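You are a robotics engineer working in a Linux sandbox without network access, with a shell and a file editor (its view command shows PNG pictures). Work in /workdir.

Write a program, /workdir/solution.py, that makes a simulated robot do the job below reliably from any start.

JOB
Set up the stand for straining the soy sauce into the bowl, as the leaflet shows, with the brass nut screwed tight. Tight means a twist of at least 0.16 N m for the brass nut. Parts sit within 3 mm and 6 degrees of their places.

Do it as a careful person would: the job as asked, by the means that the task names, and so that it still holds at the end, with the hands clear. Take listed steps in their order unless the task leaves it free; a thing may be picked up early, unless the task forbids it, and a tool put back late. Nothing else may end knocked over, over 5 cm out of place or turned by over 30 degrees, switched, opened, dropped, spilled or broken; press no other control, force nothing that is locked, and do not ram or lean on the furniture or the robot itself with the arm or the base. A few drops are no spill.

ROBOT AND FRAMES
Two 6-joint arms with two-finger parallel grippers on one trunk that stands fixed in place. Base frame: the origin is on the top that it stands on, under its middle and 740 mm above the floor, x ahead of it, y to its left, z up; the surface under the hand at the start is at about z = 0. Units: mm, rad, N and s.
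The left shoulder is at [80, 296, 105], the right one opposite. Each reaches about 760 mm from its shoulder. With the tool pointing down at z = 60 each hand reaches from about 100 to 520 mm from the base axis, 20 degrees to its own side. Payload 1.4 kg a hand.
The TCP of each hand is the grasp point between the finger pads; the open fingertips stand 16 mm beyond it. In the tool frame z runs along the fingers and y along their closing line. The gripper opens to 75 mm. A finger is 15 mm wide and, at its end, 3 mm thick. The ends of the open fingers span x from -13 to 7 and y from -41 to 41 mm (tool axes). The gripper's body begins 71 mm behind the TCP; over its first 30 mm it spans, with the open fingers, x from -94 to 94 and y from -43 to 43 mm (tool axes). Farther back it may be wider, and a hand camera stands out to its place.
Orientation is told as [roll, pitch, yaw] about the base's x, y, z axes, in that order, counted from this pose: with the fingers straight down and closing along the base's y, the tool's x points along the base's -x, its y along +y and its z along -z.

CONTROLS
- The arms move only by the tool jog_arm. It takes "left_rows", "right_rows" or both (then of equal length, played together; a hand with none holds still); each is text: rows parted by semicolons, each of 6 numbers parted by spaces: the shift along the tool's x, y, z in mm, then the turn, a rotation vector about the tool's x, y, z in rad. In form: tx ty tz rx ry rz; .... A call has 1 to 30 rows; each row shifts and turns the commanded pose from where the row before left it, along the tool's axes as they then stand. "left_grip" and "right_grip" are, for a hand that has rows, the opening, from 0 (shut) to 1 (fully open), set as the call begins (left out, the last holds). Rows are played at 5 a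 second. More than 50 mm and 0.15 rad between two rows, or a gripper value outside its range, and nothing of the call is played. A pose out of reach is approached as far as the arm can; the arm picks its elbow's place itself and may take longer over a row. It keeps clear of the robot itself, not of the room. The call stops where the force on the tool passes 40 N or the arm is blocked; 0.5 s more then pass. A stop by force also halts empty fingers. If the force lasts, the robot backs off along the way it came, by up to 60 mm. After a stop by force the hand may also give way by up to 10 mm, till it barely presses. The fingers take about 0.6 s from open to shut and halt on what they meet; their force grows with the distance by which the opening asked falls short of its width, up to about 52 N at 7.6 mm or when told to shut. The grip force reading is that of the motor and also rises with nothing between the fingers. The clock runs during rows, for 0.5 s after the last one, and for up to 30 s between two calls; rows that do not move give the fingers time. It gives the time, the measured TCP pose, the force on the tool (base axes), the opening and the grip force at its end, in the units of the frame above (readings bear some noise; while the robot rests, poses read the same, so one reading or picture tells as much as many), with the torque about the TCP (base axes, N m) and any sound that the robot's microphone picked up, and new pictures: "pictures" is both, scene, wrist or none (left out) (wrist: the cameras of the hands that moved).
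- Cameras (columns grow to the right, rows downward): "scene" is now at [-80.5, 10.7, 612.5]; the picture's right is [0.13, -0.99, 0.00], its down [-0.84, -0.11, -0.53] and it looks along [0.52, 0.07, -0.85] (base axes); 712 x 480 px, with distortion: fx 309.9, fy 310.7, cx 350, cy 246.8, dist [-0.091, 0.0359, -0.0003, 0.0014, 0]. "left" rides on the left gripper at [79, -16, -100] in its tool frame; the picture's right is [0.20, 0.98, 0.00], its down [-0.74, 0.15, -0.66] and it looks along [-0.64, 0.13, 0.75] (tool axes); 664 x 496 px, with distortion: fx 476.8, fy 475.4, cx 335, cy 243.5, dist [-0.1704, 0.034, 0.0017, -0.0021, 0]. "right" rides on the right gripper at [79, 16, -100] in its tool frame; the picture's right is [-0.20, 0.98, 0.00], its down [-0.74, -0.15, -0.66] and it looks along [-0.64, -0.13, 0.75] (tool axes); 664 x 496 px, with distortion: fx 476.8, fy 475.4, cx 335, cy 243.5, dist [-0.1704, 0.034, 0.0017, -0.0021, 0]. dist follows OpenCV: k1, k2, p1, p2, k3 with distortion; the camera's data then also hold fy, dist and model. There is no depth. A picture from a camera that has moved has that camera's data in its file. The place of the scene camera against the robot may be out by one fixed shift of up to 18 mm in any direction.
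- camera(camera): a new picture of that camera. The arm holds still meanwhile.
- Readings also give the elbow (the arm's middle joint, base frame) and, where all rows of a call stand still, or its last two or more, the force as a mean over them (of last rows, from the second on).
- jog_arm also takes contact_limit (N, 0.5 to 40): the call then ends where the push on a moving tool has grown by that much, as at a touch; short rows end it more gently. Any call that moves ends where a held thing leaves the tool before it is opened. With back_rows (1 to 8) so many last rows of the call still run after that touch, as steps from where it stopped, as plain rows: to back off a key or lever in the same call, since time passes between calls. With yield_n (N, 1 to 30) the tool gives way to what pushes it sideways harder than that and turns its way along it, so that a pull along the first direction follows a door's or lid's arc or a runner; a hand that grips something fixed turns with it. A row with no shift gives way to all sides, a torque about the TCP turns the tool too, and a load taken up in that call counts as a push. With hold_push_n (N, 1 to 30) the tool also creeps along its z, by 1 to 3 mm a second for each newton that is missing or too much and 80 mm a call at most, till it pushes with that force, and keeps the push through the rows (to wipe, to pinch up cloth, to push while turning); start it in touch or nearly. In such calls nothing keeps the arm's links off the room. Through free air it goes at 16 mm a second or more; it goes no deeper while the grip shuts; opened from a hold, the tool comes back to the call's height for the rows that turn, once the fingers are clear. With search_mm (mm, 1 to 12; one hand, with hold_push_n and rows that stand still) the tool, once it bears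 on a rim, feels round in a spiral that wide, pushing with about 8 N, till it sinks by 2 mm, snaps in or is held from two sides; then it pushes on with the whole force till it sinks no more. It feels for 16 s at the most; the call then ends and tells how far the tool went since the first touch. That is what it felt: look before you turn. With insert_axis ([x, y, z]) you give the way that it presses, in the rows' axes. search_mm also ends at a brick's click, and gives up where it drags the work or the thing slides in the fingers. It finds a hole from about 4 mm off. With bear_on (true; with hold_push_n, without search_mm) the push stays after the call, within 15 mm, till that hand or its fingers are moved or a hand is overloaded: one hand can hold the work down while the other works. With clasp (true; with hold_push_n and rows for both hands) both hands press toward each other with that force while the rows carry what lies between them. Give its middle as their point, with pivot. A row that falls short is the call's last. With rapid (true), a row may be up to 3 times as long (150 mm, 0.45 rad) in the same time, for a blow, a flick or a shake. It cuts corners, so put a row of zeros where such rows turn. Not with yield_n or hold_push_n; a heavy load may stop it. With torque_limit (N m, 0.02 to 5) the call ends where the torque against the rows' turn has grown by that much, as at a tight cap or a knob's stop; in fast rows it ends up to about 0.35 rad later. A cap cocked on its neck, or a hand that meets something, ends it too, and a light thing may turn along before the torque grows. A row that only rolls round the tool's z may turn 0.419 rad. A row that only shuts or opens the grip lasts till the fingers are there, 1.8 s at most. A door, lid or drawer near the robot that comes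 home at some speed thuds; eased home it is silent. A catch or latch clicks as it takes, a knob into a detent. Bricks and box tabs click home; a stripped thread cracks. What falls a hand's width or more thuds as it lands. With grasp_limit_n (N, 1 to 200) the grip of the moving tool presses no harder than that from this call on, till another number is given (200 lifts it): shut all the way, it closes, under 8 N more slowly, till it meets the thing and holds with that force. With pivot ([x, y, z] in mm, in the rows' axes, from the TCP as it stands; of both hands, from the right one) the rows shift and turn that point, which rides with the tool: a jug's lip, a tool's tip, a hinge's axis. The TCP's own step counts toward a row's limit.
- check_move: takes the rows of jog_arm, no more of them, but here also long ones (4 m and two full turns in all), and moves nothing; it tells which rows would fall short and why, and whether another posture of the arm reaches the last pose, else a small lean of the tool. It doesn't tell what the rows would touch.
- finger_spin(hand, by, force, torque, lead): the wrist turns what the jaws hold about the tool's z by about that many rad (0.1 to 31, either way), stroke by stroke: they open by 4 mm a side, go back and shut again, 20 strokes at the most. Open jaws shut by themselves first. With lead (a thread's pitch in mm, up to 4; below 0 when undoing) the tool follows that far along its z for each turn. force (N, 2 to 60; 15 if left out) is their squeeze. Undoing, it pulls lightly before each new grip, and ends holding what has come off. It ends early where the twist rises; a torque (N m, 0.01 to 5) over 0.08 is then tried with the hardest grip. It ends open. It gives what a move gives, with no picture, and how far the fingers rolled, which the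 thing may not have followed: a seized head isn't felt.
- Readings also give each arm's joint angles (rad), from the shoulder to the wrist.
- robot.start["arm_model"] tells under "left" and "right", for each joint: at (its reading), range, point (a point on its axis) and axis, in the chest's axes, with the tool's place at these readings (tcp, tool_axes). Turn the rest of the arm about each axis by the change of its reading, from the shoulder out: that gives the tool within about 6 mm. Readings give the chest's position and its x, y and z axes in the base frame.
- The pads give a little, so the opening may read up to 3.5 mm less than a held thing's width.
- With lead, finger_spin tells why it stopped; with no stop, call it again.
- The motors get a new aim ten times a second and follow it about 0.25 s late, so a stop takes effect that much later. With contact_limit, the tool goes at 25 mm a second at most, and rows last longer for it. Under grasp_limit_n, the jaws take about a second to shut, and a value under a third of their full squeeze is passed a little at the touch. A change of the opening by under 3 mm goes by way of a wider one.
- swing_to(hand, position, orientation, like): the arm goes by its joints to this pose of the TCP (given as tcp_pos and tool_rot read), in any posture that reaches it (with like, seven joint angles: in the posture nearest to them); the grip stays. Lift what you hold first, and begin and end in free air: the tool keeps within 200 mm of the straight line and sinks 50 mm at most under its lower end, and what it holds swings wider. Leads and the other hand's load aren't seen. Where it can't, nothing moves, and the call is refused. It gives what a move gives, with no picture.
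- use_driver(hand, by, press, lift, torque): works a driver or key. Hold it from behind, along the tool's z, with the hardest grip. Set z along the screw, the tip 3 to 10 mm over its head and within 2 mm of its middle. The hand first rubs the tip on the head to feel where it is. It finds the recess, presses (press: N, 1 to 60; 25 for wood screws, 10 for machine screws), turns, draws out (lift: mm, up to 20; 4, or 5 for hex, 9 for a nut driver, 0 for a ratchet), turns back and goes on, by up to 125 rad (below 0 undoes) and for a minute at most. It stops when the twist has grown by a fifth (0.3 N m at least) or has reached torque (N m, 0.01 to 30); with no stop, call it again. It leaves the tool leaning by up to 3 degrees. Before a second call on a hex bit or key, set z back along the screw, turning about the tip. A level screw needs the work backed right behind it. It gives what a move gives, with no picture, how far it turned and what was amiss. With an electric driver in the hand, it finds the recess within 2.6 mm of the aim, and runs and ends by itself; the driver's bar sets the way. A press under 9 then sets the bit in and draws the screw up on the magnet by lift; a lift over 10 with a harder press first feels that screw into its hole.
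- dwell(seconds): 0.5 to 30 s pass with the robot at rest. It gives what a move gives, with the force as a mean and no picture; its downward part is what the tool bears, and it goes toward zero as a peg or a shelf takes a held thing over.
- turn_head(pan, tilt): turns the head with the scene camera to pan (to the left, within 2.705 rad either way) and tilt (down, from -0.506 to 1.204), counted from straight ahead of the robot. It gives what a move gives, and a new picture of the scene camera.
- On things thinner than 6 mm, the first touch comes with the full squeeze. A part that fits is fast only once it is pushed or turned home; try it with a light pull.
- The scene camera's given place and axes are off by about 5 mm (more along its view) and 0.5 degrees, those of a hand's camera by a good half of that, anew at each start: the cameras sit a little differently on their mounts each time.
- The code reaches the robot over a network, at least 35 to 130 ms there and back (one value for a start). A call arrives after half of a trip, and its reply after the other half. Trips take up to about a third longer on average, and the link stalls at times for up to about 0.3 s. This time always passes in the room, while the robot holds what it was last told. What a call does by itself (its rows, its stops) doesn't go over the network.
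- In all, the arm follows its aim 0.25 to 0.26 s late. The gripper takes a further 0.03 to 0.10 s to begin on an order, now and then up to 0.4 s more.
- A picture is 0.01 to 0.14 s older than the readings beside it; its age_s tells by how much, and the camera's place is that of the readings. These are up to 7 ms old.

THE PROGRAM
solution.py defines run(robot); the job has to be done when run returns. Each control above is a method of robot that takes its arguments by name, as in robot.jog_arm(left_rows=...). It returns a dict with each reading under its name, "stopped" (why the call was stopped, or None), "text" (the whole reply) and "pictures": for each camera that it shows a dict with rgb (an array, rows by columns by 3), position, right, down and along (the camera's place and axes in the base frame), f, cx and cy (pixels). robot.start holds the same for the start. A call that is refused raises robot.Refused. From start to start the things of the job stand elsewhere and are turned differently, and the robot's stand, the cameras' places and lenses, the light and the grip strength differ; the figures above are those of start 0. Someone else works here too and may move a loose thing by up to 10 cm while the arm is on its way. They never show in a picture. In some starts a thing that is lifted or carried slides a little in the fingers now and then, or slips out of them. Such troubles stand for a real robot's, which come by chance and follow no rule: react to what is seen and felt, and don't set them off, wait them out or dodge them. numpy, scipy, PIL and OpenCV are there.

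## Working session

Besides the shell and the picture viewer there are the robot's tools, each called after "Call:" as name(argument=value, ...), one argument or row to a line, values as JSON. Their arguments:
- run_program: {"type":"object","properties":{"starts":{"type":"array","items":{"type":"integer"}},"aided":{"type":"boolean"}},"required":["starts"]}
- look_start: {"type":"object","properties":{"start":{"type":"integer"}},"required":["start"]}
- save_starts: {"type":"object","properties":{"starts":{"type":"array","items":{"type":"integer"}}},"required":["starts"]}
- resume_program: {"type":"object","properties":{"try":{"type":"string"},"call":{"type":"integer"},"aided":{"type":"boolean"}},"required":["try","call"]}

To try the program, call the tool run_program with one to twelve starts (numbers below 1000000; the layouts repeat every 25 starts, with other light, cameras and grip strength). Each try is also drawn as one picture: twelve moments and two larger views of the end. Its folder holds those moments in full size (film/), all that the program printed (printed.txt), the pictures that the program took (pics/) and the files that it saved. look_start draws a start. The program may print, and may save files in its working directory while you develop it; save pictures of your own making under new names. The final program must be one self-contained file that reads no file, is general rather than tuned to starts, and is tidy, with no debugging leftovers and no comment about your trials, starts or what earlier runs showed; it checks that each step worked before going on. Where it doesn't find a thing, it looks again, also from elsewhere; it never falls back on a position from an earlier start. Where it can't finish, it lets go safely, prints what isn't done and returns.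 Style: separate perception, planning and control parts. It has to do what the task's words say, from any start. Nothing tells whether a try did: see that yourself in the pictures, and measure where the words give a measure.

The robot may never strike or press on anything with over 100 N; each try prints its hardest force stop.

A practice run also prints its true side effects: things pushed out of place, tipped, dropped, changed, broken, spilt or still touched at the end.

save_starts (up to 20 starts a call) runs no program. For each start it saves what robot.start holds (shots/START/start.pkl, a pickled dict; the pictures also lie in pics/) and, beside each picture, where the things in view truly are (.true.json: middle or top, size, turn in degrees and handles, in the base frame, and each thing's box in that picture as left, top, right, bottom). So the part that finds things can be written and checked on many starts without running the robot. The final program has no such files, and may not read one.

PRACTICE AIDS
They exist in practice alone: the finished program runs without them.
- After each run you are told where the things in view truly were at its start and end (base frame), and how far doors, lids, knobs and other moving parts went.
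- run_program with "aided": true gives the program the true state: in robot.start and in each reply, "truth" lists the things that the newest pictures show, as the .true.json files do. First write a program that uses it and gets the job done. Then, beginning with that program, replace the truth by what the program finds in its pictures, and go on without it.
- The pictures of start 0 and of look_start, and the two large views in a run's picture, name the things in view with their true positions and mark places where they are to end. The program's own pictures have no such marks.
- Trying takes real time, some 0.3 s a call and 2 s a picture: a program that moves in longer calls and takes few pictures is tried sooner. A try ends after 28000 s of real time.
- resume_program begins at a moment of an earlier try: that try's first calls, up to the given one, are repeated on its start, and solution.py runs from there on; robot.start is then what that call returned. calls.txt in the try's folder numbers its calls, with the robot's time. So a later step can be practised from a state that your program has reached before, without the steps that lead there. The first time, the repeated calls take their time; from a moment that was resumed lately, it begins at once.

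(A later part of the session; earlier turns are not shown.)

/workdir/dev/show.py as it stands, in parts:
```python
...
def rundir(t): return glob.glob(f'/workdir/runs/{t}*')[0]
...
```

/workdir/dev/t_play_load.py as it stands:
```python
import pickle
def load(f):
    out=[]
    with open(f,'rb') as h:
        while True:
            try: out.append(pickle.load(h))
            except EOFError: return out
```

```bash
cd /workdir/runs; for s in 216 219 220 221 222 223 218 206; do echo "##### $s"; grep -E "SETBACK|SEEK|SETDOWN|NO VIEW|RELOCATE.*True|ORIENT|STOPPED|SOUND|SLIP" 028_start$s/log.txt | cut -c1-150; done
```

```text
##### 216
[36 102s] ORIENT True -0
[163 361s] SLIP lower arm
[170 371s] SLIP post
[193 423s] SLIP funnel
[195 427s] SLIP funnel
[195 427s] SLIP bowl
[207 451s] SLIP lower arm
[215 471s] SLIP post
[216 471s] SLIP post
[222 483s] SLIP lower arm
[227 503s] SLIP bowl
[242 543s] SLIP bowl
[253 564s] SLIP funnel
[254 564s] SLIP gauze disc
[254 564s] SLIP funnel
[259 570s] SLIP funnel
[271 600s] SETDOWN [328. 248.   8.] tilt 0.00
[349 744s] SLIP post
[350 744s] SLIP post
[352 748s] SLIP spacer
[353 748s] SLIP spacer
[356 757s] SLIP spacer
[357 757s] SLIP spacer
[361 763s] SLIP spacer
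[362 763s] SLIP spacer
[366 777s] SLIP bowl
[398 838s] SLIP upper arm
[408 861s] SLIP post
[421 893s] SLIP upper arm
[475 1037s] SLIP upper arm
[481 1052s] SLIP post
[536 1196s] SLIP upper arm
[544 1222s] STOPPED stopped in row 21 (left hand): the torque grew by the amount asked; the commanded pose is now the measured one
[545 1223s] SETBACK the left arm was stopped: stopped in row 21 (left hand): the torque grew by the amount asked; the commanded pose is now the measur
[558 1253s] STOPPED stopped in row 15 (left hand): the torque grew by the amount asked; the commanded pose is now the measured one
[559 1254s] SETBACK the left arm was stopped: stopped in row 15 (left hand): the torque grew by the amount asked; the commanded pose is now the measur
[564 1263s] STOPPED stopped in row 4 (left hand): the torque grew by the amount asked; the commanded pose is now the measured one
[565 1264s] SETBACK the left arm was stopped: stopped in row 4 (left hand): the torque grew by the amount asked; the commanded pose is now the measure
[572 1275s] SLIP funnel
[572 1275s] SLIP upper arm
[572 1275s] SLIP gauze disc
[572 1275s] SLIP post
[589 1322s] SLIP nut
[598 1342s] SLIP lower arm
[599 1342s] SLIP lower arm
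[601 1350s] SLIP gauze disc
[604 1356s] SLIP nut
[609 1364s] ORIENT True -0
[624 1397s] STOPPED stopped in row 5 (left hand): the arm was blocked; the commanded pose is now the measured one
[625 1398s] SETBACK the left arm was stopped: stopped in row 5 (left hand): the arm was blocked; the commanded pose is now the measured one
[630 1409s] SLIP nut
[630 1409s] SLIP cup
[633 1418s] SLIP gauze disc
[643 1442s] SLIP cup
[644 1442s] SLIP cup
##### 219
[31 79s] ORIENT True 0
[54 136s] SLIP bowl
[66 164s] SLIP bowl
[100 238s] SLIP post
[104 245s] SLIP post
[105 245s] SLIP post
[107 250s] SLIP post
[108 250s] SLIP post
[110 255s] SLIP post
[111 255s] SLIP post
[113 259s] SLIP post
[114 259s] SLIP post
[116 264s] SLIP post
[117 264s] SLIP post
[121 272s] SLIP post
[123 276s] SLIP post
[124 276s] SLIP post
[141 303s] SETDOWN [354.9 274.9   0. ] tilt 0.00
[143 310s] SLIP lower arm
[162 344s] SLIP lower arm
[195 397s] SLIP post
[209 425s] SETBACK it has moved too far in the fingers
[210 431s] STOPPED stopped in row 1 (right hand): the held thing left the tool; the commanded pose is now the measured one
[211 431s] SETBACK the right arm was stopped: stopped in row 1 (right hand): the held thing left the tool; the commanded pose is now the measured one
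[251 505s] SLIP funnel
[255 511s] SLIP post
[256 511s] SLIP post
[269 542s] SLIP post
[275 560s] SLIP funnel
[277 564s] SLIP funnel
[278 564s] SLIP gauze disc
[278 564s] SLIP funnel
[280 570s] SLIP gauze disc
[283 576s] SLIP funnel
[284 576s] SLIP funnel
[286 582s] SLIP funnel
[287 582s] SLIP funnel
[289 587s] SLIP funnel
[290 587s] SLIP funnel
[293 597s] SLIP funnel
[294 597s] SLIP post
[298 604s] SLIP post
[299 604s] SLIP post
[299 604s] SLIP lower arm
[303 618s] SLIP bowl
[314 638s] SLIP post
[355 714s] SLIP funnel
[356 714s] SLIP lower arm
[356 714s] SLIP bowl
[378 752s] SLIP post
[379 752s] SLIP post
[413 828s] SLIP post
[550 1216s] STOPPED stopped in row 19 (right hand): the torque grew by the amount asked; the commanded pose is now the measured one
[551 1217s] SETBACK the right arm was stopped: stopped in row 19 (right hand): the torque grew by the amount asked; the commanded pose is now the meas
[569 1257s] STOPPED stopped in row 4 (right hand): the torque grew by the amount asked; the commanded pose is now the measured one
[570 1258s] SETBACK the right arm was stopped: stopped in row 4 (right hand): the torque grew by the amount asked; the commanded pose is now the measu
[575 1264s] STOPPED stopped in row 5 (right hand): the torque grew by the amount asked; the commanded pose is now the measured one
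[576 1265s] SETBACK the right arm was stopped: stopped in row 5 (right hand): the torque grew by the amount asked; the commanded pose is now the measu
[595 1306s] SLIP gauze disc
[595 1306s] SLIP post
[598 1315s] SLIP funnel
[601 1326s] SLIP funnel
[612 1354s] SLIP gauze disc
[617 1363s] SLIP upper arm
[617 1363s] ORIENT True -0
[618 1363s] SLIP upper arm
[631 1398s] SLIP cup
[634 1407s] SLIP gauze disc
[634 1407s] SLIP cup
[637 1418s] SLIP cup
[637 1418s] SLIP spacer
[637 1418s] SLIP gauze disc
[639 1422s] SLIP cup
[639 1422s] SLIP nut
[640 1422s] SLIP upper arm
[642 1428s] SLIP upper arm
[642 1428s] SLIP nut
[648 1441s] SLIP cup
[653 1448s] SLIP cup
[654 1448s] SLIP cup
##### 220
[31 77s] ORIENT True 0
[57 152s] SLIP bowl
[89 207s] SLIP post
[92 214s] SLIP post
[96 222s] SLIP post
[97 222s] SLIP post
[99 227s] SLIP post
[100 227s] SLIP post
[102 231s] SLIP post
[103 231s] SLIP post
[105 236s] SLIP post
[106 236s] SLIP post
[108 240s] SLIP post
[109 240s] SLIP post
[112 248s] SLIP post
[113 248s] SLIP post
[115 251s] SLIP post
[116 251s] SLIP post
[120 259s] SLIP post
[125 269s] SLIP post
[164 333s] SLIP post
[170 341s] SLIP lower arm
[171 341s] SLIP post
[174 349s] SLIP post
[179 355s] SLIP post
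[206 404s] SLIP post
[207 404s] SLIP post
[213 413s] SLIP funnel
[217 419s] SLIP lower arm
[245 482s] SLIP funnel
[246 482s] SLIP funnel
[248 487s] SLIP lower arm
[249 487s] SLIP gauze disc
[249 487s] SLIP funnel
[253 496s] SLIP lower arm
[253 496s] SLIP funnel
[254 496s] SLIP funnel
[266 520s] SLIP bowl
[288 565s] SLIP post
[289 565s] SLIP post
[296 575s] SLIP post
[297 575s] SLIP post
[323 629s] SLIP post
[324 629s] SLIP post
[334 644s] SLIP spacer
[351 683s] SLIP gauze disc
[408 814s] SLIP upper arm
[450 926s] SLIP upper arm
[512 1095s] STOPPED stopped in row 16 (left hand): the torque grew by the amount asked; the commanded pose is now the measured one
[513 1096s] SETBACK the left arm was stopped: stopped in row 16 (left hand): the torque grew by the amount asked; the commanded pose is now the measur
[518 1108s] STOPPED stopped in row 14 (left hand): the torque grew by the amount asked; the commanded pose is now the measured one
[519 1108s] SETBACK the left arm was stopped: stopped in row 14 (left hand): the torque grew by the amount asked; the commanded pose is now the measur
[524 1116s] STOPPED stopped in row 4 (left hand): the torque grew by the amount asked; the commanded pose is now the measured one
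[525 1117s] SETBACK the left arm was stopped: stopped in row 4 (left hand): the torque grew by the amount asked; the commanded pose is now the measure
[534 1136s] SLIP lower arm
[543 1157s] SLIP post
[543 1157s] SLIP spacer
[547 1165s] SLIP post
[547 1165s] SLIP bowl
[547 1165s] SLIP nut
[555 1184s] SLIP upper arm
[563 1198s] ORIENT True -0
[564 1198s] SLIP upper arm
[577 1232s] SLIP cup
[577 1232s] SLIP upper arm
[580 1242s] SLIP cup
[583 1256s] SLIP cup
[591 1273s] SLIP cup
[594 1279s] SLIP upper arm
[594 1279s] SLIP cup
[595 1279s] SLIP basket
[600 1287s] SLIP cup
##### 221
[32 84s] ORIENT True 149
[59 161s] SLIP bowl
[61 166s] SLIP bowl
[140 308s] SETDOWN [ 369.8 -500.7    8. ] tilt 0.00
[165 364s] SLIP post
[165 364s] SLIP lower arm
[168 369s] SLIP post
[173 378s] SLIP post
[176 383s] SLIP post
[187 397s] SLIP post
[215 469s] SLIP lower arm
[221 479s] SLIP lower arm
[222 479s] SLIP lower arm
[227 489s] SLIP lower arm
[231 494s] SLIP post
[256 554s] SLIP post
[256 554s] SLIP funnel
[264 569s] SLIP funnel
[268 574s] SLIP funnel
[272 581s] SLIP bowl
[273 581s] SLIP bowl
[273 581s] SLIP post
[291 620s] SLIP post
[294 626s] SLIP post
[305 645s] SLIP post
[352 725s] SLIP spacer
[357 731s] SLIP spacer
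[375 773s] SLIP spacer
[375 773s] SLIP gauze disc
[389 803s] SLIP upper arm
[497 1078s] SLIP upper arm
[536 1182s] STOPPED stopped in row 18 (right hand): the torque grew by the amount asked; the commanded pose is now the measured one
[537 1182s] SETBACK the right arm was stopped: stopped in row 18 (right hand): the torque grew by the amount asked; the commanded pose is now the meas
[549 1208s] STOPPED stopped in row 4 (right hand): the torque grew by the amount asked; the commanded pose is now the measured one
[550 1208s] SETBACK the right arm was stopped: stopped in row 4 (right hand): the torque grew by the amount asked; the commanded pose is now the measu
[555 1214s] STOPPED stopped in row 4 (right hand): the torque grew by the amount asked; the commanded pose is now the measured one
[556 1215s] SETBACK the right arm was stopped: stopped in row 4 (right hand): the torque grew by the amount asked; the commanded pose is now the measu
[571 1250s] SETDOWN [244.5  10.    8. ] tilt 0.00
[581 1281s] SLIP funnel
[593 1304s] SLIP upper arm
[593 1304s] SLIP spacer
[596 1313s] SLIP funnel
[599 1323s] SLIP spacer
[601 1327s] SLIP spacer
[602 1327s] SLIP spacer
[615 1358s] ORIENT True -0
[616 1358s] SLIP upper arm
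[629 1392s] SLIP cup
[632 1402s] SLIP cup
[635 1412s] SLIP upper arm
[637 1417s] SLIP upper arm
[638 1417s] SLIP upper arm
[640 1425s] SLIP upper arm
[641 1425s] SLIP basket
[641 1425s] SLIP upper arm
[643 1434s] SLIP basket
[647 1445s] SLIP cup
[648 1445s] SLIP cup
##### 222
[35 91s] ORIENT True -123
[76 200s] SLIP bowl
[104 253s] SLIP post
[123 284s] SLIP post
[124 284s] SLIP post
[142 316s] SLIP lower arm
[145 325s] SLIP lower arm
[150 340s] SLIP lower arm
[168 367s] SLIP post
[168 367s] SLIP lower arm
[172 375s] SLIP post
[182 391s] SLIP post
[208 444s] SLIP post
[209 444s] SLIP post
[211 449s] SLIP post
[212 449s] SLIP post
[214 454s] SLIP post
[215 454s] SLIP post
[220 463s] SLIP bowl
[220 463s] SLIP funnel
[221 463s] SLIP funnel
[221 463s] SLIP bowl
[242 508s] SLIP funnel
[245 519s] SLIP lower arm
[245 519s] SLIP funnel
[251 530s] SLIP gauze disc
[253 536s] SLIP funnel
[253 536s] SLIP gauze disc
[253 536s] SLIP lower arm
[254 536s] SLIP gauze disc
[254 536s] SLIP funnel
[254 536s] SLIP lower arm
[257 546s] SLIP gauze disc
[257 546s] SLIP funnel
[260 552s] SLIP post
[260 552s] RELOCATE gauze disc True [-1.6  4.9  0.3 65.5 29.  -3.4]
[270 576s] SLIP post
[277 588s] SLIP bowl
[282 604s] SLIP lower arm
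[293 627s] SLIP spacer
[302 641s] SLIP lower arm
[303 641s] SLIP lower arm
[305 645s] SLIP post
[323 681s] SETDOWN [420.7 361.8   8. ] tilt 0.00
[348 731s] SLIP post
[357 746s] SLIP upper arm
[359 751s] SLIP upper arm
[370 767s] SLIP post
[393 818s] SLIP post
[394 818s] SLIP post
[396 823s] SLIP post
[397 823s] SLIP post
[399 828s] SLIP upper arm
[400 828s] SLIP upper arm
[402 833s] SLIP upper arm
[403 833s] SLIP upper arm
[405 838s] SLIP upper arm
[406 838s] SLIP upper arm
[409 847s] SLIP post
[508 1098s] SLIP upper arm
[558 1237s] STOPPED stopped in row 17 (left hand): the torque grew by the amount asked; the commanded pose is now the measured one
[559 1238s] SETBACK the left arm was stopped: stopped in row 17 (left hand): the torque grew by the amount asked; the commanded pose is now the measur
[565 1248s] STOPPED stopped in row 4 (left hand): the torque grew by the amount asked; the commanded pose is now the measured one
[566 1249s] SETBACK the left arm was stopped: stopped in row 4 (left hand): the torque grew by the amount asked; the commanded pose is now the measure
[571 1259s] STOPPED stopped in row 16 (left hand): the torque grew by the amount asked; the commanded pose is now the measured one
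[572 1260s] SETBACK the left arm was stopped: stopped in row 16 (left hand): the torque grew by the amount asked; the commanded pose is now the measur
[577 1267s] SLIP nut
[594 1296s] SLIP upper arm
[597 1305s] SLIP upper arm
[600 1316s] SLIP post
[605 1328s] SLIP nut
[608 1334s] SLIP cup
[609 1334s] SLIP cup
[614 1347s] SLIP funnel
[619 1355s] ORIENT True 0
[651 1441s] SLIP basket
[651 1441s] RELOCATE basket True [ 0.2  0.2  5.9  5.9 -7.6 -5.1]
[656 1459s] SLIP cup
[662 1468s] SLIP cup
##### 223
[36 93s] ORIENT True -0
[77 184s] SLIP bowl
[80 188s] SLIP bowl
[103 230s] SLIP post
[104 230s] SLIP post
[109 241s] SLIP post
[110 241s] SLIP post
[112 245s] SLIP post
[113 245s] SLIP post
[115 250s] SLIP post
[116 250s] SLIP post
[118 256s] SLIP post
[119 256s] SLIP post
[125 269s] SLIP post
[126 269s] SLIP post
[130 277s] SLIP post
[139 292s] SLIP post
[153 318s] SETDOWN [370.9 226.9   8. ] tilt 0.00
[208 413s] SLIP lower arm
[212 421s] SLIP post
[217 427s] SLIP post
[218 427s] SLIP post
[242 490s] SLIP lower arm
[243 490s] SLIP lower arm
[259 518s] SLIP post
[290 592s] SLIP funnel
[294 600s] SLIP funnel
[295 600s] SLIP funnel
[297 606s] SLIP funnel
[298 606s] SLIP funnel
[300 612s] SLIP funnel
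[301 612s] SLIP funnel
[303 617s] SLIP funnel
[303 617s] SLIP post
[304 617s] SLIP funnel
[309 624s] SLIP post
[309 624s] SLIP post
[325 660s] SLIP post
[342 690s] SLIP spacer
[344 694s] SLIP lower arm
[344 694s] SLIP spacer
[345 694s] SLIP lower arm
[348 703s] SLIP funnel
[348 703s] SLIP lower arm
[348 703s] SLIP gauze disc
[349 703s] SLIP lower arm
[349 703s] SLIP gauze disc
[369 742s] SETDOWN [355.  224.9   8. ] tilt 0.00
[420 833s] SLIP spacer
[445 887s] SLIP upper arm
[548 1152s] SLIP upper arm
[604 1302s] STOPPED stopped in row 5 (right hand): the torque grew by the amount asked; the commanded pose is now the measured one
[605 1303s] SETBACK the right arm was stopped: stopped in row 5 (right hand): the torque grew by the amount asked; the commanded pose is now the measu
[610 1310s] STOPPED stopped in row 4 (right hand): the torque grew by the amount asked; the commanded pose is now the measured one
[611 1311s] SETBACK the right arm was stopped: stopped in row 4 (right hand): the torque grew by the amount asked; the commanded pose is now the measu
[616 1321s] STOPPED stopped in row 21 (right hand): the torque grew by the amount asked; the commanded pose is now the measured one
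[617 1322s] SETBACK the right arm was stopped: stopped in row 21 (right hand): the torque grew by the amount asked; the commanded pose is now the meas
[624 1337s] SLIP upper arm
[624 1337s] SLIP funnel
[646 1402s] SLIP gauze disc
[658 1446s] SLIP upper arm
[663 1454s] SLIP upper arm
[663 1454s] ORIENT True -0
[664 1454s] SLIP upper arm
[677 1489s] SLIP upper arm
[683 1508s] SLIP cup
[688 1518s] SLIP cup
[691 1525s] SLIP cup
[692 1525s] SLIP cup
[700 1538s] SLIP cup
[700 1538s] SLIP post
##### 218
[28 70s] ORIENT True 89
[70 172s] SLIP bowl
[94 216s] SLIP post
[98 224s] SLIP post
[99 224s] SLIP post
[101 229s] SLIP post
[102 229s] SLIP post
[104 233s] SLIP post
[105 233s] SLIP post
[107 237s] SLIP post
[108 237s] SLIP post
[110 245s] SLIP post
[111 245s] SLIP post
[114 253s] SLIP post
[115 253s] SLIP post
[117 257s] SLIP post
[118 257s] SLIP post
[121 266s] SLIP post
[122 266s] SLIP post
[125 274s] SLIP post
[126 274s] SLIP post
[127 274s] SLIP post
[128 274s] SLIP post
[145 306s] SETDOWN [149.   24.9   0. ] tilt 0.00
[181 382s] SLIP lower arm
[183 387s] SLIP lower arm
[186 392s] SLIP post
[187 392s] SLIP post
[189 396s] SLIP post
[190 396s] SLIP lower arm
[192 401s] SLIP post
[192 401s] SLIP lower arm
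[195 405s] SLIP post
[224 456s] SLIP post
[225 456s] SLIP post
[227 461s] SLIP post
[228 461s] SLIP post
[243 490s] SLIP bowl
[255 511s] SLIP funnel
[258 520s] SLIP funnel
[258 520s] SLIP bowl
[265 534s] SLIP funnel
[266 534s] SLIP funnel
[268 539s] SLIP funnel
[269 539s] SLIP funnel
[271 544s] SLIP funnel
[272 544s] SLIP funnel
[277 551s] SLIP post
[295 591s] SLIP post
[303 609s] SLIP post
[320 633s] SLIP post
[355 702s] SLIP post
[359 706s] SLIP post
[460 951s] SLIP upper arm
[534 1149s] STOPPED stopped in row 19 (right hand): the torque grew by the amount asked; the commanded pose is now the measured one
[535 1150s] SETBACK the right arm was stopped: stopped in row 19 (right hand): the torque grew by the amount asked; the commanded pose is now the meas
[547 1175s] STOPPED stopped in row 4 (right hand): the torque grew by the amount asked; the commanded pose is now the measured one
[548 1175s] SETBACK the right arm was stopped: stopped in row 4 (right hand): the torque grew by the amount asked; the commanded pose is now the measu
[553 1186s] STOPPED stopped in row 17 (right hand): the torque grew by the amount asked; the commanded pose is now the measured one
[554 1187s] SETBACK the right arm was stopped: stopped in row 17 (right hand): the torque grew by the amount asked; the commanded pose is now the meas
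[570 1224s] SETDOWN [ 378.  -244.5    8. ] tilt 0.00
[590 1264s] SLIP upper arm
[593 1272s] SLIP funnel
[593 1272s] SLIP gauze disc
[610 1317s] SLIP cup
[613 1324s] SLIP cup
[613 1324s] SLIP funnel
[618 1332s] ORIENT True -0
[637 1381s] SLIP upper arm
[639 1386s] SLIP upper arm
[640 1386s] SLIP cup
[643 1392s] SLIP upper arm
[645 1400s] SLIP upper arm
[654 1416s] SLIP upper arm
##### 206
[33 89s] ORIENT True 0
[96 219s] SLIP post
[114 251s] SLIP post
[117 255s] SLIP post
[176 349s] SLIP post
[191 383s] SLIP bowl
[194 391s] SLIP bowl
[238 476s] SLIP funnel
[240 481s] SLIP lower arm
[242 484s] SLIP funnel
[243 484s] SLIP funnel
[251 501s] SLIP funnel
[252 501s] SLIP gauze disc
[252 501s] SLIP funnel
[255 510s] SLIP gauze disc
[255 510s] SLIP funnel
[256 510s] SLIP funnel
[258 516s] SLIP lower arm
[259 516s] SLIP funnel
[264 523s] SLIP post
[280 560s] SLIP funnel
[296 585s] SLIP lower arm
[297 585s] SLIP lower arm
[320 630s] SLIP upper arm
[350 702s] SLIP spacer
[375 751s] SETDOWN [336.  88.   8.] tilt 0.00
[403 804s] SLIP funnel
[405 810s] SLIP spacer
[465 962s] SLIP upper arm
[558 1215s] STOPPED stopped in row 18 (right hand): the torque grew by the amount asked; the commanded pose is now the measured one
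[559 1216s] SETBACK the right arm was stopped: stopped in row 18 (right hand): the torque grew by the amount asked; the commanded pose is now the meas
[564 1225s] STOPPED stopped in row 4 (right hand): the torque grew by the amount asked; the commanded pose is now the measured one
[565 1226s] SETBACK the right arm was stopped: stopped in row 4 (right hand): the torque grew by the amount asked; the commanded pose is now the measu
[570 1232s] STOPPED stopped in row 4 (right hand): the torque grew by the amount asked; the commanded pose is now the measured one
[571 1233s] SETBACK the right arm was stopped: stopped in row 4 (right hand): the torque grew by the amount asked; the commanded pose is now the measu
[578 1245s] SLIP funnel
[578 1245s] SLIP upper arm
[578 1245s] SETBACK no way was found to take it up
[580 1281s] ORIENT True -154
[580 1281s] SETBACK no way was found to take it up
[581 1281s] ORIENT True 0
[581 1281s] SEEK basket False
[602 1376s] SETDOWN [334.   91.5   8. ] tilt 0.00
[626 1434s] SLIP spacer
[630 1446s] SLIP cup
[630 1446s] SLIP bowl
[635 1468s] SLIP lower arm
[636 1468s] SLIP cup
[639 1474s] SLIP cup
[644 1486s] SLIP funnel
[644 1486s] SLIP cup
[645 1486s] SLIP cup
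[649 1493s] ORIENT True 0
[650 1493s] SLIP upper arm
[664 1531s] SLIP cup
[667 1540s] SLIP cup
[670 1551s] SLIP cup
[672 1555s] SLIP cup
[673 1555s] SLIP upper arm
[675 1561s] SLIP cup
[676 1561s] SLIP cup
[678 1569s] SLIP cup
[687 1583s] SLIP upper arm
[687 1583s] SLIP post
```

```bash
cd /workdir/runs; awk -F'[][ ]' '$2>=576 && $2<=584' 028_start206/log.txt | grep -v SLIP | cut -c1-220; echo; awk -F'[][ ]' '$2>=612 && $2<=632' 028_start216/log.txt | grep -v SLIP| cut -c1-220; echo;  awk -F'[][ ]' '$2>=552 && $2<=576' 028_start222/log.txt | grep -v "SLIP\|reg "| cut -c1-200
```

```text
[576 1238s]   reg (576, 'right') [-0.   0.1  0.1  0.2 -0.1  0. ] 1.6s nut:0.71 upper a:0.85 
[576 1238s] seat nut False [  0.   -0.6   0.1 -51.1  16.4   0. ]
[577 1245s] travel right 2 [0.11, -0.42, 2.13, 0.47, 0.48, 1.45] short [ 0.6  1.4 -6.9  8.6 -2.6  5.3]
[577 1245s] aim right [ 430.1 -130.   214.5] dir [0.81, -0.15, -0.56] range 200
[578 1245s]   reg (578, 'right') [ 0.2  1.2  0.5 -0.7 -0.7  1. ] 2.0s base:0.90 blue bo:0.95 gauze d:0.73 nut:0.75 lower a:0.79 upper a:0.72 funnel:0.83 
[578 1245s] seat nut True [  0.3   0.5  -0.1 -33.2  13.2  -0. ]
[578 1245s]   reg (578, 'right') [-0.1  0.3 -0.   0.4  0.2  1. ] 0.2s nut:0.78 
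[578 1245s] DONE nut real 2246s
[578 1245s] CHECKPOINT nut 578
[578 1245s] ===== cup
[578 1245s] SETBACK no way was found to take it up
[579 1281s] travel left 3 [-1.35, 0.13, 1.74, 0.49, -0.18, -1.75] short [ 0.4  0.4 -0.9 -1.3  8.5 -0.9]
[579 1281s] aim left [ 168.5 -269.8   24. ] dir [0.51, -0.28, -0.81] range 339
[580 1281s]   reg (580, 'left') [-0.5  0.1  0.1  0.9 -1.2 -0.2] 0.6s base:0.77 blue bo:0.98 basket:0.82 
[580 1281s] note cup [ 166.3 -277.4   20.5] tilt 0.02
[580 1281s]   reg (580, 'left') [-0.4  0.  -0.3  0.   0.7 -0.4] 0.7s cup:0.77 
[580 1281s]   reg (580, 'left') [-0.3  0.1 -0.4  0.2  0.7 -0.1] 0.3s cup:0.75 
[580 1281s] ORIENT True -154
[580 1281s] confirm cup 1.06 True
[580 1281s] SETBACK no way was found to take it up
[580 1281s] aim left [ 169.2 -269.7   23.5] dir [0.51, -0.28, -0.81] range 340
[581 1281s]   reg (581, 'left') [ 0.1  0.1 -0.1  0.1 -0.1  0.8] 0.4s base:0.15 blue bo:0.70 basket:0.16 
[581 1281s] note cup [ 171.7 -271.8   25.9] tilt 0.03
[581 1281s]   reg (581, 'left') [ 0.1 -0.   0.1 -0.  -0.2  0.1] 0.3s cup:0.76 
[581 1281s] ORIENT True 0
[581 1281s] confirm cup 1.07 True
[581 1281s] SEEK basket False
[582 1323s] travel left 3 [0.0, -0.6, 1.45, 0.7, 0.0, 0.0] short [ 6.9 -1.8  0.5  9.6 -7.2  5.4]
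[583 1327s] travel right 2 [0.0, -0.6, 1.45, 0.7, 0.0, 0.0] short [-3.8  9.6 -4.2 -5.3  9.1 -2.6]

[612 1378s] opening left 67.8 -> 67.9 0.1
[613 1382s] travel left 3 [-1.38, 0.3, 1.9, -0.15, 0.12, -0.06] short [ 4.6  0.1  4.4 -6.9  8.5  1.1]
[614 1382s]   reg (614, 'left') [ 0.1 -0.5 -0.1  3.4  2.2 -0.8] 1.3s blue bo:0.83 basket:0.90 
[615 1385s] glide left [ 10.6 -22.  -17.8] err [ 0.8 -1.4  2.5 -8.1 -2.4 -1.4] F [-0.9, 6.9, -0.1] 67.9
[615 1385s] trim 0 err [ 0.8 -1.4  2.5] [-8.1 -2.4 -1.4] bias [-0.7  3.5 -0.2  1.7  3.8 -3.2] f [0.85, 0.86, 1.04, 1.01, 1.04, 1.02]
[616 1385s]   reg (616, 'left') [-0.7 -0.6 -0.3  4.   0.9 -1.2] 2.7s blue bo:0.89 basket:0.83 
[617 1388s] glide left [  5.3 -13.7 -13.4] err [ 0.3 -1.8  1.4 -7.9 -0.1 -1.6] F [-1.8, 6.9, 0.5] 67.9
[620 1391s] trim 3 err [ 0.7 -0.3  0. ] [1.  7.2 2.3] bias [-0.9  3.   0.8  1.5  1.7 -3. ] f [0.84, 0.86, 1.02, 0.94, 1.06, 1.03]
[621 1391s]   reg (621, 'left') [ 0.6 -0.5 -0.2  4.2  2.  -0.7] 2.2s blue bo:0.91 basket:0.87 
[622 1393s] trim 1 err [ 0.8 -0.5 -0.5] [ 2.1  9.9 -0. ] bias [-0.9  3.   0.8  1.5  0.4 -1.3] f [0.84, 0.86, 1.02, 0.94, 1.06, 1.06]
[623 1395s] opening left 0.0 -> 48.7 29.8
[624 1397s] STOPPED stopped in row 5 (left hand): the arm was blocked; the commanded pose is now the measured one
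[625 1398s] SETBACK the left arm was stopped: stopped in row 5 (left hand): the arm was blocked; the commanded pose is now the measured one
[626 1399s] opening left 0.0 -> 48.7 28.5
[627 1399s]   reg (627, 'left') [ 0.6  0.1  0.4  1.2  1.9 -2.8] 2.6s blue bo:0.80 basket:0.92  held [  0.1  -0.   -0.6  -0.4 -24.2   5.2]
[627 1399s] hold basket True tcp [-1.5  5.8 34.3] z [0.2, -0.77, -0.61] | off [ 252.5  -46.5 -138.9] [-8.  16.9] yaw 1660
[628 1401s] glide left [0. 0. 0.] err [-0.5 -0.3 -0.2 -0.1 -0.2 -0.9] F [-0.9, 0.9, -0.5] 48.7
[629 1409s] travel left 3 [-0.97, -0.38, 1.88, 0.57, -0.08, 0.09] short [ 3.3 -0.2 -3.7  4.5 -1.9  1.4]
[630 1409s]   reg (630, 'left') [-1.2 -0.2 -0.6 -2.5 -1.4 -2.5] 4.7s spacer:0.89 nut:0.64 basket:0.96 upper a:0.80 cup:0.49  held [  0.3   0.   -0.9   7.3 -23.8   9.2]
[630 1409s] hold basket True tcp [-1.5  5.4 34.3] z [0.21, -0.76, -0.61] | off [ 1.1 -2.1 29.1] [-14.5  -5.8] yaw 1801
[631 1412s] opening right 75.0 -> 75.1 0.1
[632 1418s] travel right 2 [1.44, -1.02, 2.7, 0.19, -0.7, -1.76] short [ 36.   -6.1 -17.7  59.4 -42.2  36. ]
[632 1418s] aim right [263.6  28.7 191.6] dir [0.08, 0.97, -0.24] range 271

[552 1221s] sweep -7.68 err [ 0.7  0.1 -1.   4.4  6.1 14.3] F [-4.9, -0.8, 0.6] M [-0.03, -0.12, 0.09] 28.6 28.5
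[554 1223s] opening left 47.4 -> 47.5 0.1
[555 1228s] sweep -6.02 err [ 0.1  0.9 -0.5  2.3 -1.9  2.3] F [-2.0, 6.4, -5.7] M [-0.08, 0.0, -0.12] 47.5 0.0
[556 1228s] NUT [-0.07, -0.11, 0.54] [-6.3 -4.4] hand err [ 0.1  1.2  0.3  1.1 -1.7  2.6]
[556 1228s] trim 0 err [0.1 1.2 0.3] [ 1.1 -1.7  2.6] bias [ -5.8   8.1 -12.9  16.2  -0.1 -12.2] f [0.7, 0.84, 1.12, 1.07, 1.34, 0.95]
[557 1230s] opening left 0.0 -> 28.3 34.6
[558 1237s] STOPPED stopped in row 17 (left hand): the torque grew by the amount asked; the commanded pose is now the measured one
[559 1238s] SETBACK the left arm was stopped: stopped in row 17 (left hand): the torque grew by the amount asked; the commanded pose is now the measured one
[560 1239s] opening left 47.4 -> 46.9 0.1
[561 1243s] sweep -6.02 err [ -2.   -2.9   1.4   1.1   2.5 -10.8] F [-2.6, 6.4, -5.2] M [-0.05, 0.0, -0.11] 46.9 0.1
[562 1243s] NUT [-0.19, -0.09, 0.15] [-9.9 -4. ] hand err [-1.6 -2.7  2.1  0.8  2.2 -9.8]
[563 1245s] trim 1 err [-0.1  0.3 -3.5] [ 5.3 -4.1 15.9] bias [ 0.   7.2 -7.2  6.8  2.5 -5.5] f [0.7, 0.84, 1.09, 1.22, 1.34, 0.94]
[564 1247s] opening left 0.0 -> 29.1 31.1
[565 1248s] STOPPED stopped in row 4 (left hand): the torque grew by the amount asked; the commanded pose is now the measured one
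[566 1249s] SETBACK the left arm was stopped: stopped in row 4 (left hand): the torque grew by the amount asked; the commanded pose is now the measured one
[567 1250s] opening left 47.4 -> 47.1 0.2
[568 1251s] sweep -6.02 err [ 0.9  0.9 -0.6  4.1  1.5 -4.2] F [-3.1, 6.0, -4.8] M [-0.08, -0.02, -0.09] 47.1 0.2
[569 1251s] NUT [-0.18, -0.11, 0.11] [-5.3 -2.5] hand err [ 1.   1.2 -0.1  3.7  1.7 -3.9]
[569 1251s] trim 0 err [ 1.   1.2 -0.1] [ 3.7  1.7 -3.9] bias [ -2.6   8.5 -10.1  11.7   5.2 -13. ] f [0.7, 0.84, 1.13, 1.27, 1.34, 0.95]
[570 1254s] opening left 0.0 -> 28.7 30.3
[571 1259s] STOPPED stopped in row 16 (left hand): the torque grew by the amount asked; the commanded pose is now the measured one
[572 1260s] SETBACK the left arm was stopped: stopped in row 16 (left hand): the torque grew by the amount asked; the commanded pose is now the measured one
[573 1260s] opening left 47.4 -> 47.7 0.0
[574 1264s] sweep -6.02 err [ 0.2  0.  -0.2  5.1  1.3 -1.3] F [-2.0, 6.9, -4.7] M [-0.07, -0.03, -0.07] 47.7 0.1
[575 1264s] NUT [-0.19, -0.12, 0.1] [-7.7  1.3] hand err [ 0.4  0.4 -0.   4.5  1.6 -1. ]
[576 1267s] glide left [-42.3 -10.9  24.4] err [ 0.   0.7  0.6 -4.4 -4.3 11. ] F [-1.1, 6.2, -4.4] 47.7
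```

```bash
cd /workdir/dev; grep -E "reg " ../runs/028_start206/log.txt | awk -F'[][ ]' '($2>=28 && $2<=34) || ($2>=576 && $2<=584)' | cut -c1-60 | uniq -w 12; python3 show.py 028_start206 33 580 
```

```text
[29 72s]   reg (29, 'left') [ 0.2 -1.  -2.9  4.8  6.  -1.1] 
[31 80s]   reg (31, 'right') [ 1.1  0.9  0.4  1.6  0.9 -0.8]
[33 89s]   reg (33, 'left') [ 1.1 -3.2  1.6  3.2  5.9  6.8] 
[576 1238s]   reg (576, 'right') [-0.   0.1  0.1  0.2 -0.1  
[578 1245s]   reg (578, 'right') [ 0.2  1.2  0.5 -0.7 -0.7  
[580 1281s]   reg (580, 'left') [-0.5  0.1  0.1  0.9 -1.2 -0
[581 1281s]   reg (581, 'left') [ 0.1  0.1 -0.1  0.1 -0.1  0
```

View /workdir/view/m1.png

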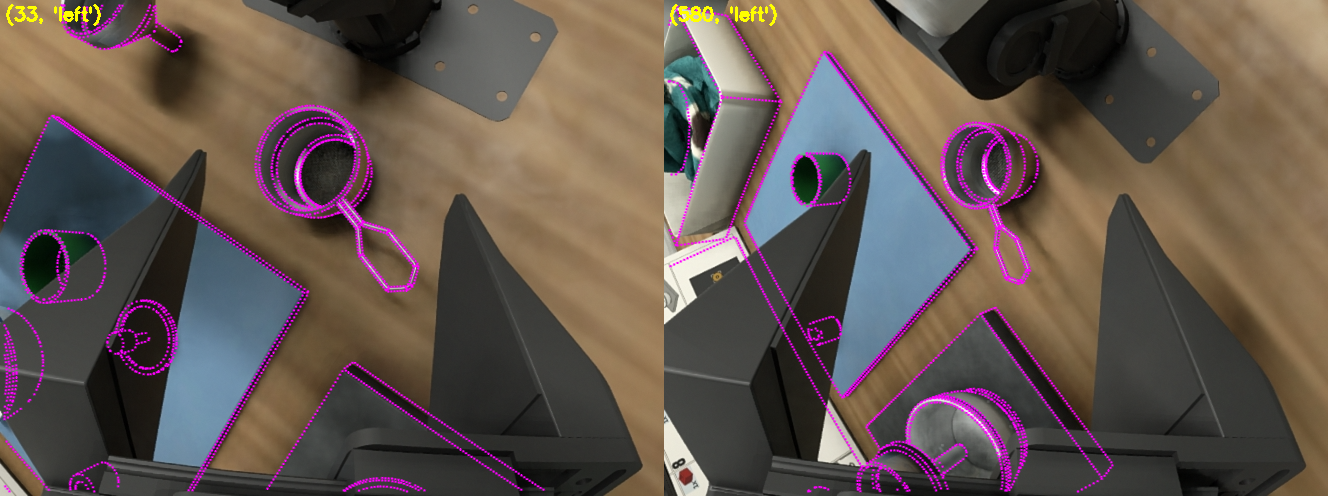

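```bash
cd /workdir/runs; awk -F'[][ ]' '$2>=31 && $2<=34' 028_start206/log.txt | grep -v SLIP | cut -c1-200; awk -F'[][ ]' '$2>=581 && $2<=606' 028_start206/log.txt | grep -v SLIP | cut -c1-200; cd ../dev; python3 - <<'E'
from show import *
R=load(rundir('028_start216')+'/rec.pkl')
for r in R:
    if r['k']=='call' and r['n'] in (623,624,625): print(r['n'],r['args'],'\n',r['rep']['text'][:900],'\n',r['cmd']['left'].round(3).tolist(),r['post']['left'].round(3).tolist())
E
```

```text
[31 80s]   reg (31, 'right') [ 1.1  0.9  0.4  1.6  0.9 -0.8] 2.1s base:0.88 blue bo:0.98 bowl:0.84 
[31 80s] note basket [ 316.9 -409.3   23.9] tilt 0.00
[31 80s]   reg (31, 'right') [ 0.4 -0.   0.2  0.1 -0.9 -0.1] 0.9s basket:0.93 
[31 80s] confirm basket 1.27 True
[31 80s] note gauze disc [ 325.1 -330.4   15.6] tilt 0.01
[31 80s]   reg (31, 'right') [ 0.  0.  0.  0. -0.  0.] 0.8s gauze d:0.86 
[31 80s] confirm gauze disc 1.29 True
[32 89s] travel left 2 [-1.07, 0.75, 1.01, 1.0, -0.74, -1.35] short [-0.9 -6.9 -2.7 -1.1  0.5  0.2]
[32 89s] aim left [ 167.7 -268.9   23.9] dir [0.13, -0.29, -0.95] range 268
[33 89s]   reg (33, 'left') [ 1.1 -3.2  1.6  3.2  5.9  6.8] 2.5s blue bo:0.88 basket:0.84 funnel:0.75 
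[33 89s] note cup [ 168.7 -270.6   22. ] tilt 0.01
[33 89s]   reg (33, 'left') [-0.4 -0.1 -0.9 -0.   1.6 -0.4] 0.9s cup:0.77 
[33 89s] ORIENT True 0
[33 89s] confirm cup 1.11 True
[34 96s] travel left 2 [-0.32, -0.06, 2.09, 0.83, -0.76, -0.74] short [ 3.7  1.5  6.1 -0.7 -4.7  3.6]
[34 96s] aim left [321.1  18.8  17.1] dir [0.53, -0.29, -0.8] range 283
[581 1281s]   reg (581, 'left') [ 0.1  0.1 -0.1  0.1 -0.1  0.8] 0.4s base:0.15 blue bo:0.70 basket:0.16 
[581 1281s] note cup [ 171.7 -271.8   25.9] tilt 0.03
[581 1281s]   reg (581, 'left') [ 0.1 -0.   0.1 -0.  -0.2  0.1] 0.3s cup:0.76 
[581 1281s] ORIENT True 0
[581 1281s] confirm cup 1.07 True
[581 1281s] SEEK basket False
[582 1323s] travel left 3 [0.0, -0.6, 1.45, 0.7, 0.0, 0.0] short [ 6.9 -1.8  0.5  9.6 -7.2  5.4]
[583 1327s] travel right 2 [0.0, -0.6, 1.45, 0.7, 0.0, 0.0] short [-3.8  9.6 -4.2 -5.3  9.1 -2.6]
[586 1332s] note basket [ 319.4 -410.7   20. ] tilt 0.09
[588 1341s] travel right 2 [-1.23, -0.03, 2.31, 1.02, 0.9, 1.45] short [ 4.3 -8.8 -6.9  0.5 -6.  -2.4]
[588 1341s] aim right [ 319.4 -410.7   20. ] dir [0.11, 0.24, -0.96] range 233
[589 1341s]   reg (589, 'right') [-0.3 -0.   0.5 -0.3 -0.7 -2.6] 1.0s base:0.92 blue bo:0.99 cup:0.44 
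[589 1341s] note basket [ 317.3 -409.7   23.5] tilt 0.00
[589 1341s]   reg (589, 'right') [ 0.1  0.1  0.1  0.2 -0.4  0.1] 0.3s basket:0.97 
[589 1341s] confirm basket 1.32 True
[590 1354s] opening right 75.0 -> 74.7 0.0
[592 1364s] travel right 4 [0.66, -0.27, 2.23, 1.4, -0.12, -0.53] short [ 2.9 -3.   4.   4.2 -0.8 -7.5]
[593 1364s]   reg (593, 'right') [-2.2  1.  -0.5  0.4 -4.6 -0.7] 1.4s base:0.33 blue bo:0.51 cup:0.75 
[594 1367s] glide right [ -6.   -7.2 -30.6] err [-0.4  1.2 -0.2  3.1  2.2 11. ] F [2.7, 2.5, 1.8] 74.7
[594 1367s] trim 0 err [-0.4  1.2 -0.2] [ 3.1  2.2 11. ] bias [ 1.5 -3.7 -0.2  0.2 -1.3 -0.4] f [0.93, 0.87, 0.92, 0.96, 1.13, 1.1]
[595 1367s]   reg (595, 'right') [-1.  -0.1 -1.   0.6 -1.4 -0.6] 1.4s blue bo:0.45 cup:0.70 
[596 1370s] glide right [ -1.4  -4.2 -20.4] err [ 0.6  1.7  0.2  5.1 -2.3 12.9] F [-1.6, 0.4, 3.0] 74.7
[597 1371s] trim 1 err [ 0.  -0.2 -0.7] [-7.1  3.8  0.5] bias [-1.4 -5.9  0.9  1.4 -1.4  0.9] f [0.99, 0.84, 0.92, 0.97, 1.14, 1.0]
[598 1371s]   reg (598, 'right') [-1.   0.1  0.2  2.5 -1.6  1.4] 1.0s blue bo:0.57 cup:0.68 
[599 1373s] trim 1 err [ 0.2 -0.5 -0.2] [-0.6  1.3 -8.2] bias [-1.4 -6.2  0.9  2.9 -0.7  0.5] f [0.99, 0.85, 0.92, 0.99, 1.15, 1.01]
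[600 1375s] opening right 0.0 -> 57.1 25.1
[601 1376s] glide right [ 0.  0. 30.] err [-0.3  0.5  0.8  0.4  1.2  0.2] F [-0.9, -0.7, -3.7] 57.1
[602 1376s]   reg (602, 'right') [ 1.3  0.7  0.3 -3.2  1.8 -0.9] 1.5s blue bo:0.81 cup:0.74  held [ -0.2  -0.1   0.3  -0.6 -15.   -4. ]
[602 1376s] hold cup True tcp [ 3.1  0.1 47.6] z [-0.22, 0.0, -0.97] | off [ 144.2 -159.4 -112.5] [13.6 13.6] yaw 2805
[602 1376s] SETDOWN [334.   91.5   8. ] tilt 0.00
[604 1392s] travel right 4 [0.78, 0.71, 1.07, 1.31, 0.24, 1.86] short [ 0.8  2.1  5.1 -4.4  1.7 -0. ]
[605 1392s]   reg (605, 'right') [ 0.3 -0.2  0.1  0.7 -1.8 -2.3] 1.0s green b:0.92 cup:0.73  held [ -0.2  -0.1   0.3   0.9 -18.1  -4.1]
[605 1392s] hold cup True tcp [ 3.1  0.1 47.6] z [-0.23, 0.0, -0.97] | off [-221.6    4.6 -107.2] [ 0.7 22. ] yaw 526
[606 1394s] glide right [  0.1  -0.6 -25.6] err [  0.7   0.4   1.    1.9   2.6 -11.8] F [1.0, 0.6, 2.6] 57.1
[606 1394s] trim 0 err [0.7 0.4 1. ] [  1.9   2.6 -11.8] bias [-0.5 -5.7  6.4 -2.3 -1.   0.5] f [0.99, 0.87, 0.85, 0.98, 1.15, 1.01]
623 {'left_rows': '0.00000 0.00000 0.00000 0.00000 0.00000 0.00000', 'left_grip': 0.0, 'grasp_limit_n': 28.0} 
 t: 1394.9
left_tcp_pos: [188.7, -252.0, 84.2]
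left_tool_rot: [-0.007, -1.099, -1.251]
left_force: [0.0, 4.9, 0.1]
left_mean force: [-1.46, 5.76, 0.26]
left_moment: [0.06, 0.05, 0.07]
left_gripper_width: 48.7
left_gripper_force: 29.8
left_joint angles: [1.365, 0.49, 0.0, 1.751, -0.197, 1.663, 0.052]
left_elbow: [88.6, 160.3, 337.1]
right_tcp_pos: [314.0, -297.9, 494.1]
right_tool_rot: [2.984, -1.531, -2.981]
right_force: [-0.4, 0.3, -3.2]
right_mean force: [-0.58, 0.39, -3.81]
right_moment: [0.03, -0.06, 0.08]
right_gripper_width: 75.1
right_gripper_force: 0.1
right_joint angles: [0.016, -0.611, 0.0, 1.456, 0.686, 1.585, 0.005]
right_elbow: [-71.2, -302.0, 321.6]
left joints allow a turn about the tool's z of: [0.873, -1.92]
chest position: [-0.0, 0.1, 105.1]
chest axes: [[1.0, 0.0, 0.0], [0.0, 1.0, 0.0], [0.0, 0.0, 1.0]]
head pan, tilt: [0.599, 1.0] 
 [-1.363, 0.508, 1.736, -0.217, 0.084, -0.044] [-1.366, 0.489, 1.752, -0.197, 0.093, -0.052]
624 {'left_rows': '-23.47194 1.90621 -14.94084 -0.00031 -0.01411 0.00095;-6.70844 0.08284 -3.60028 -0.00001 -0.00008 0.00001;-6.69864 0.08356 -3.60318 -0.00001 -0.00007 0.00001;-6.68846 0.08426 -3.60582 -0.00001 -0.00006 0.00001;0.00000 0.00000 0.00000 0.00000 0.00000 0.00000'} 
 t: 1397.3
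left_tcp_pos: [188.8, -251.8, 113.2]
left_tool_rot: [-0.01, -1.093, -1.25]
left_force: [0.4, -0.7, -0.9]
left_moment: [-0.05, 0.01, 0.01]
left_gripper_width: 48.7
left_gripper_force: 29.5
left_joint angles: [1.363, 0.45, 0.0, 1.682, -0.08, 1.662, 0.052]
left_elbow: [89.4, 166.6, 343.3]
right_tcp_pos: [314.0, -297.5, 494.3]
right_tool_rot: [2.981, -1.53, -2.977]
right_force: [0.5, -0.7, -1.1]
right_moment: [0.03, 0.01, 0.0]
right_gripper_width: 75.1
right_gripper_force: 0.0
right_joint angles: [0.017, -0.611, 0.0, 1.456, 0.686, 1.585, 0.005]
right_elbow: [-71.2, -302.0, 321.6]
left joints allow a turn about the tool's z of: [2.094, -1.92]
chest position: [-0.0, 0.1, 105.1]
chest axes: [[1.0, 0.0, 0.0], [0.0, 1.0, 0.0], [0.0, 0.0, 1.0]]
head pan, tilt: [0.599, 1.0]
stops so far: 1
stopped in row 5 (left hand): the arm was blocked; the commanded pose is now the measured one 
 [-1.36, 0.421, 1.665, -0.073, 0.082, -0.04] [-1.366, 0.451, 1.682, -0.08, 0.092, -0.053]
625 {'hand': 'left', 'position': [188.77041715847895, -253.43854385770965, 116.72112627648418], 'orientation': [-0.013699613153400292, -1.102121833994072, -1.24667550036455], 'like': [1.363, 0.45, 0.0, 1.682, -0.08, 1.662, 0.052]} 
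 t: 1398.2
left_tcp_pos: [187.9, -252.1, 113.2]
left_tool_rot: [-0.011, -1.091, -1.251]
left_force: [-1.6, 0.2, 0.5]
left_moment: [0.06, 0.02, 0.0]
left_gripper_width: 48.7
left_gripper_force: 29.5
left_joint angles: [1.367, 0.45, 0.0, 1.681, -0.08, 1.663, 0.052]
left_elbow: [86.8, 167.5, 344.2]
right_tcp_pos: [313.9, -297.4, 494.4]
right_tool_rot: [2.977, -1.531, -2.972]
right_force: [-0.3, 0.2, -0.3]
right_moment: [0.01, -0.01, 0.02]
right_gripper_width: 75.1
right_gripper_force: 0.0
right_joint angles: [0.017, -0.611, 0.0, 1.456, 0.686, 1.583, 0.005]
right_elbow: [-70.3, -300.1, 322.7]
chest position: [-0.0, 0.1, 105.1]
chest axes: [[1.0, 0.0, 0.0], [0.0, 1.0, 0.0], [0.0, 0.0, 1.0]]
head pan, tilt: [0.599, 1.0]
stops so far: 1 
 [-1.365, 0.449, 1.678, -0.085, 0.092, -0.054] [-1.367, 0.45, 1.681, -0.08, 0.092, -0.052]
```

```bash
cd /workdir/runs; grep -H "STOPPED.*blocked" 02[4-8]*/log.txt | cut -c1-110; cd ../dev; python3 show.py 028_start206 580 581 593 595
```

```text
028_start216/log.txt:[624 1397s] STOPPED stopped in row 5 (left hand): the arm was blocked; the commanded pose
```

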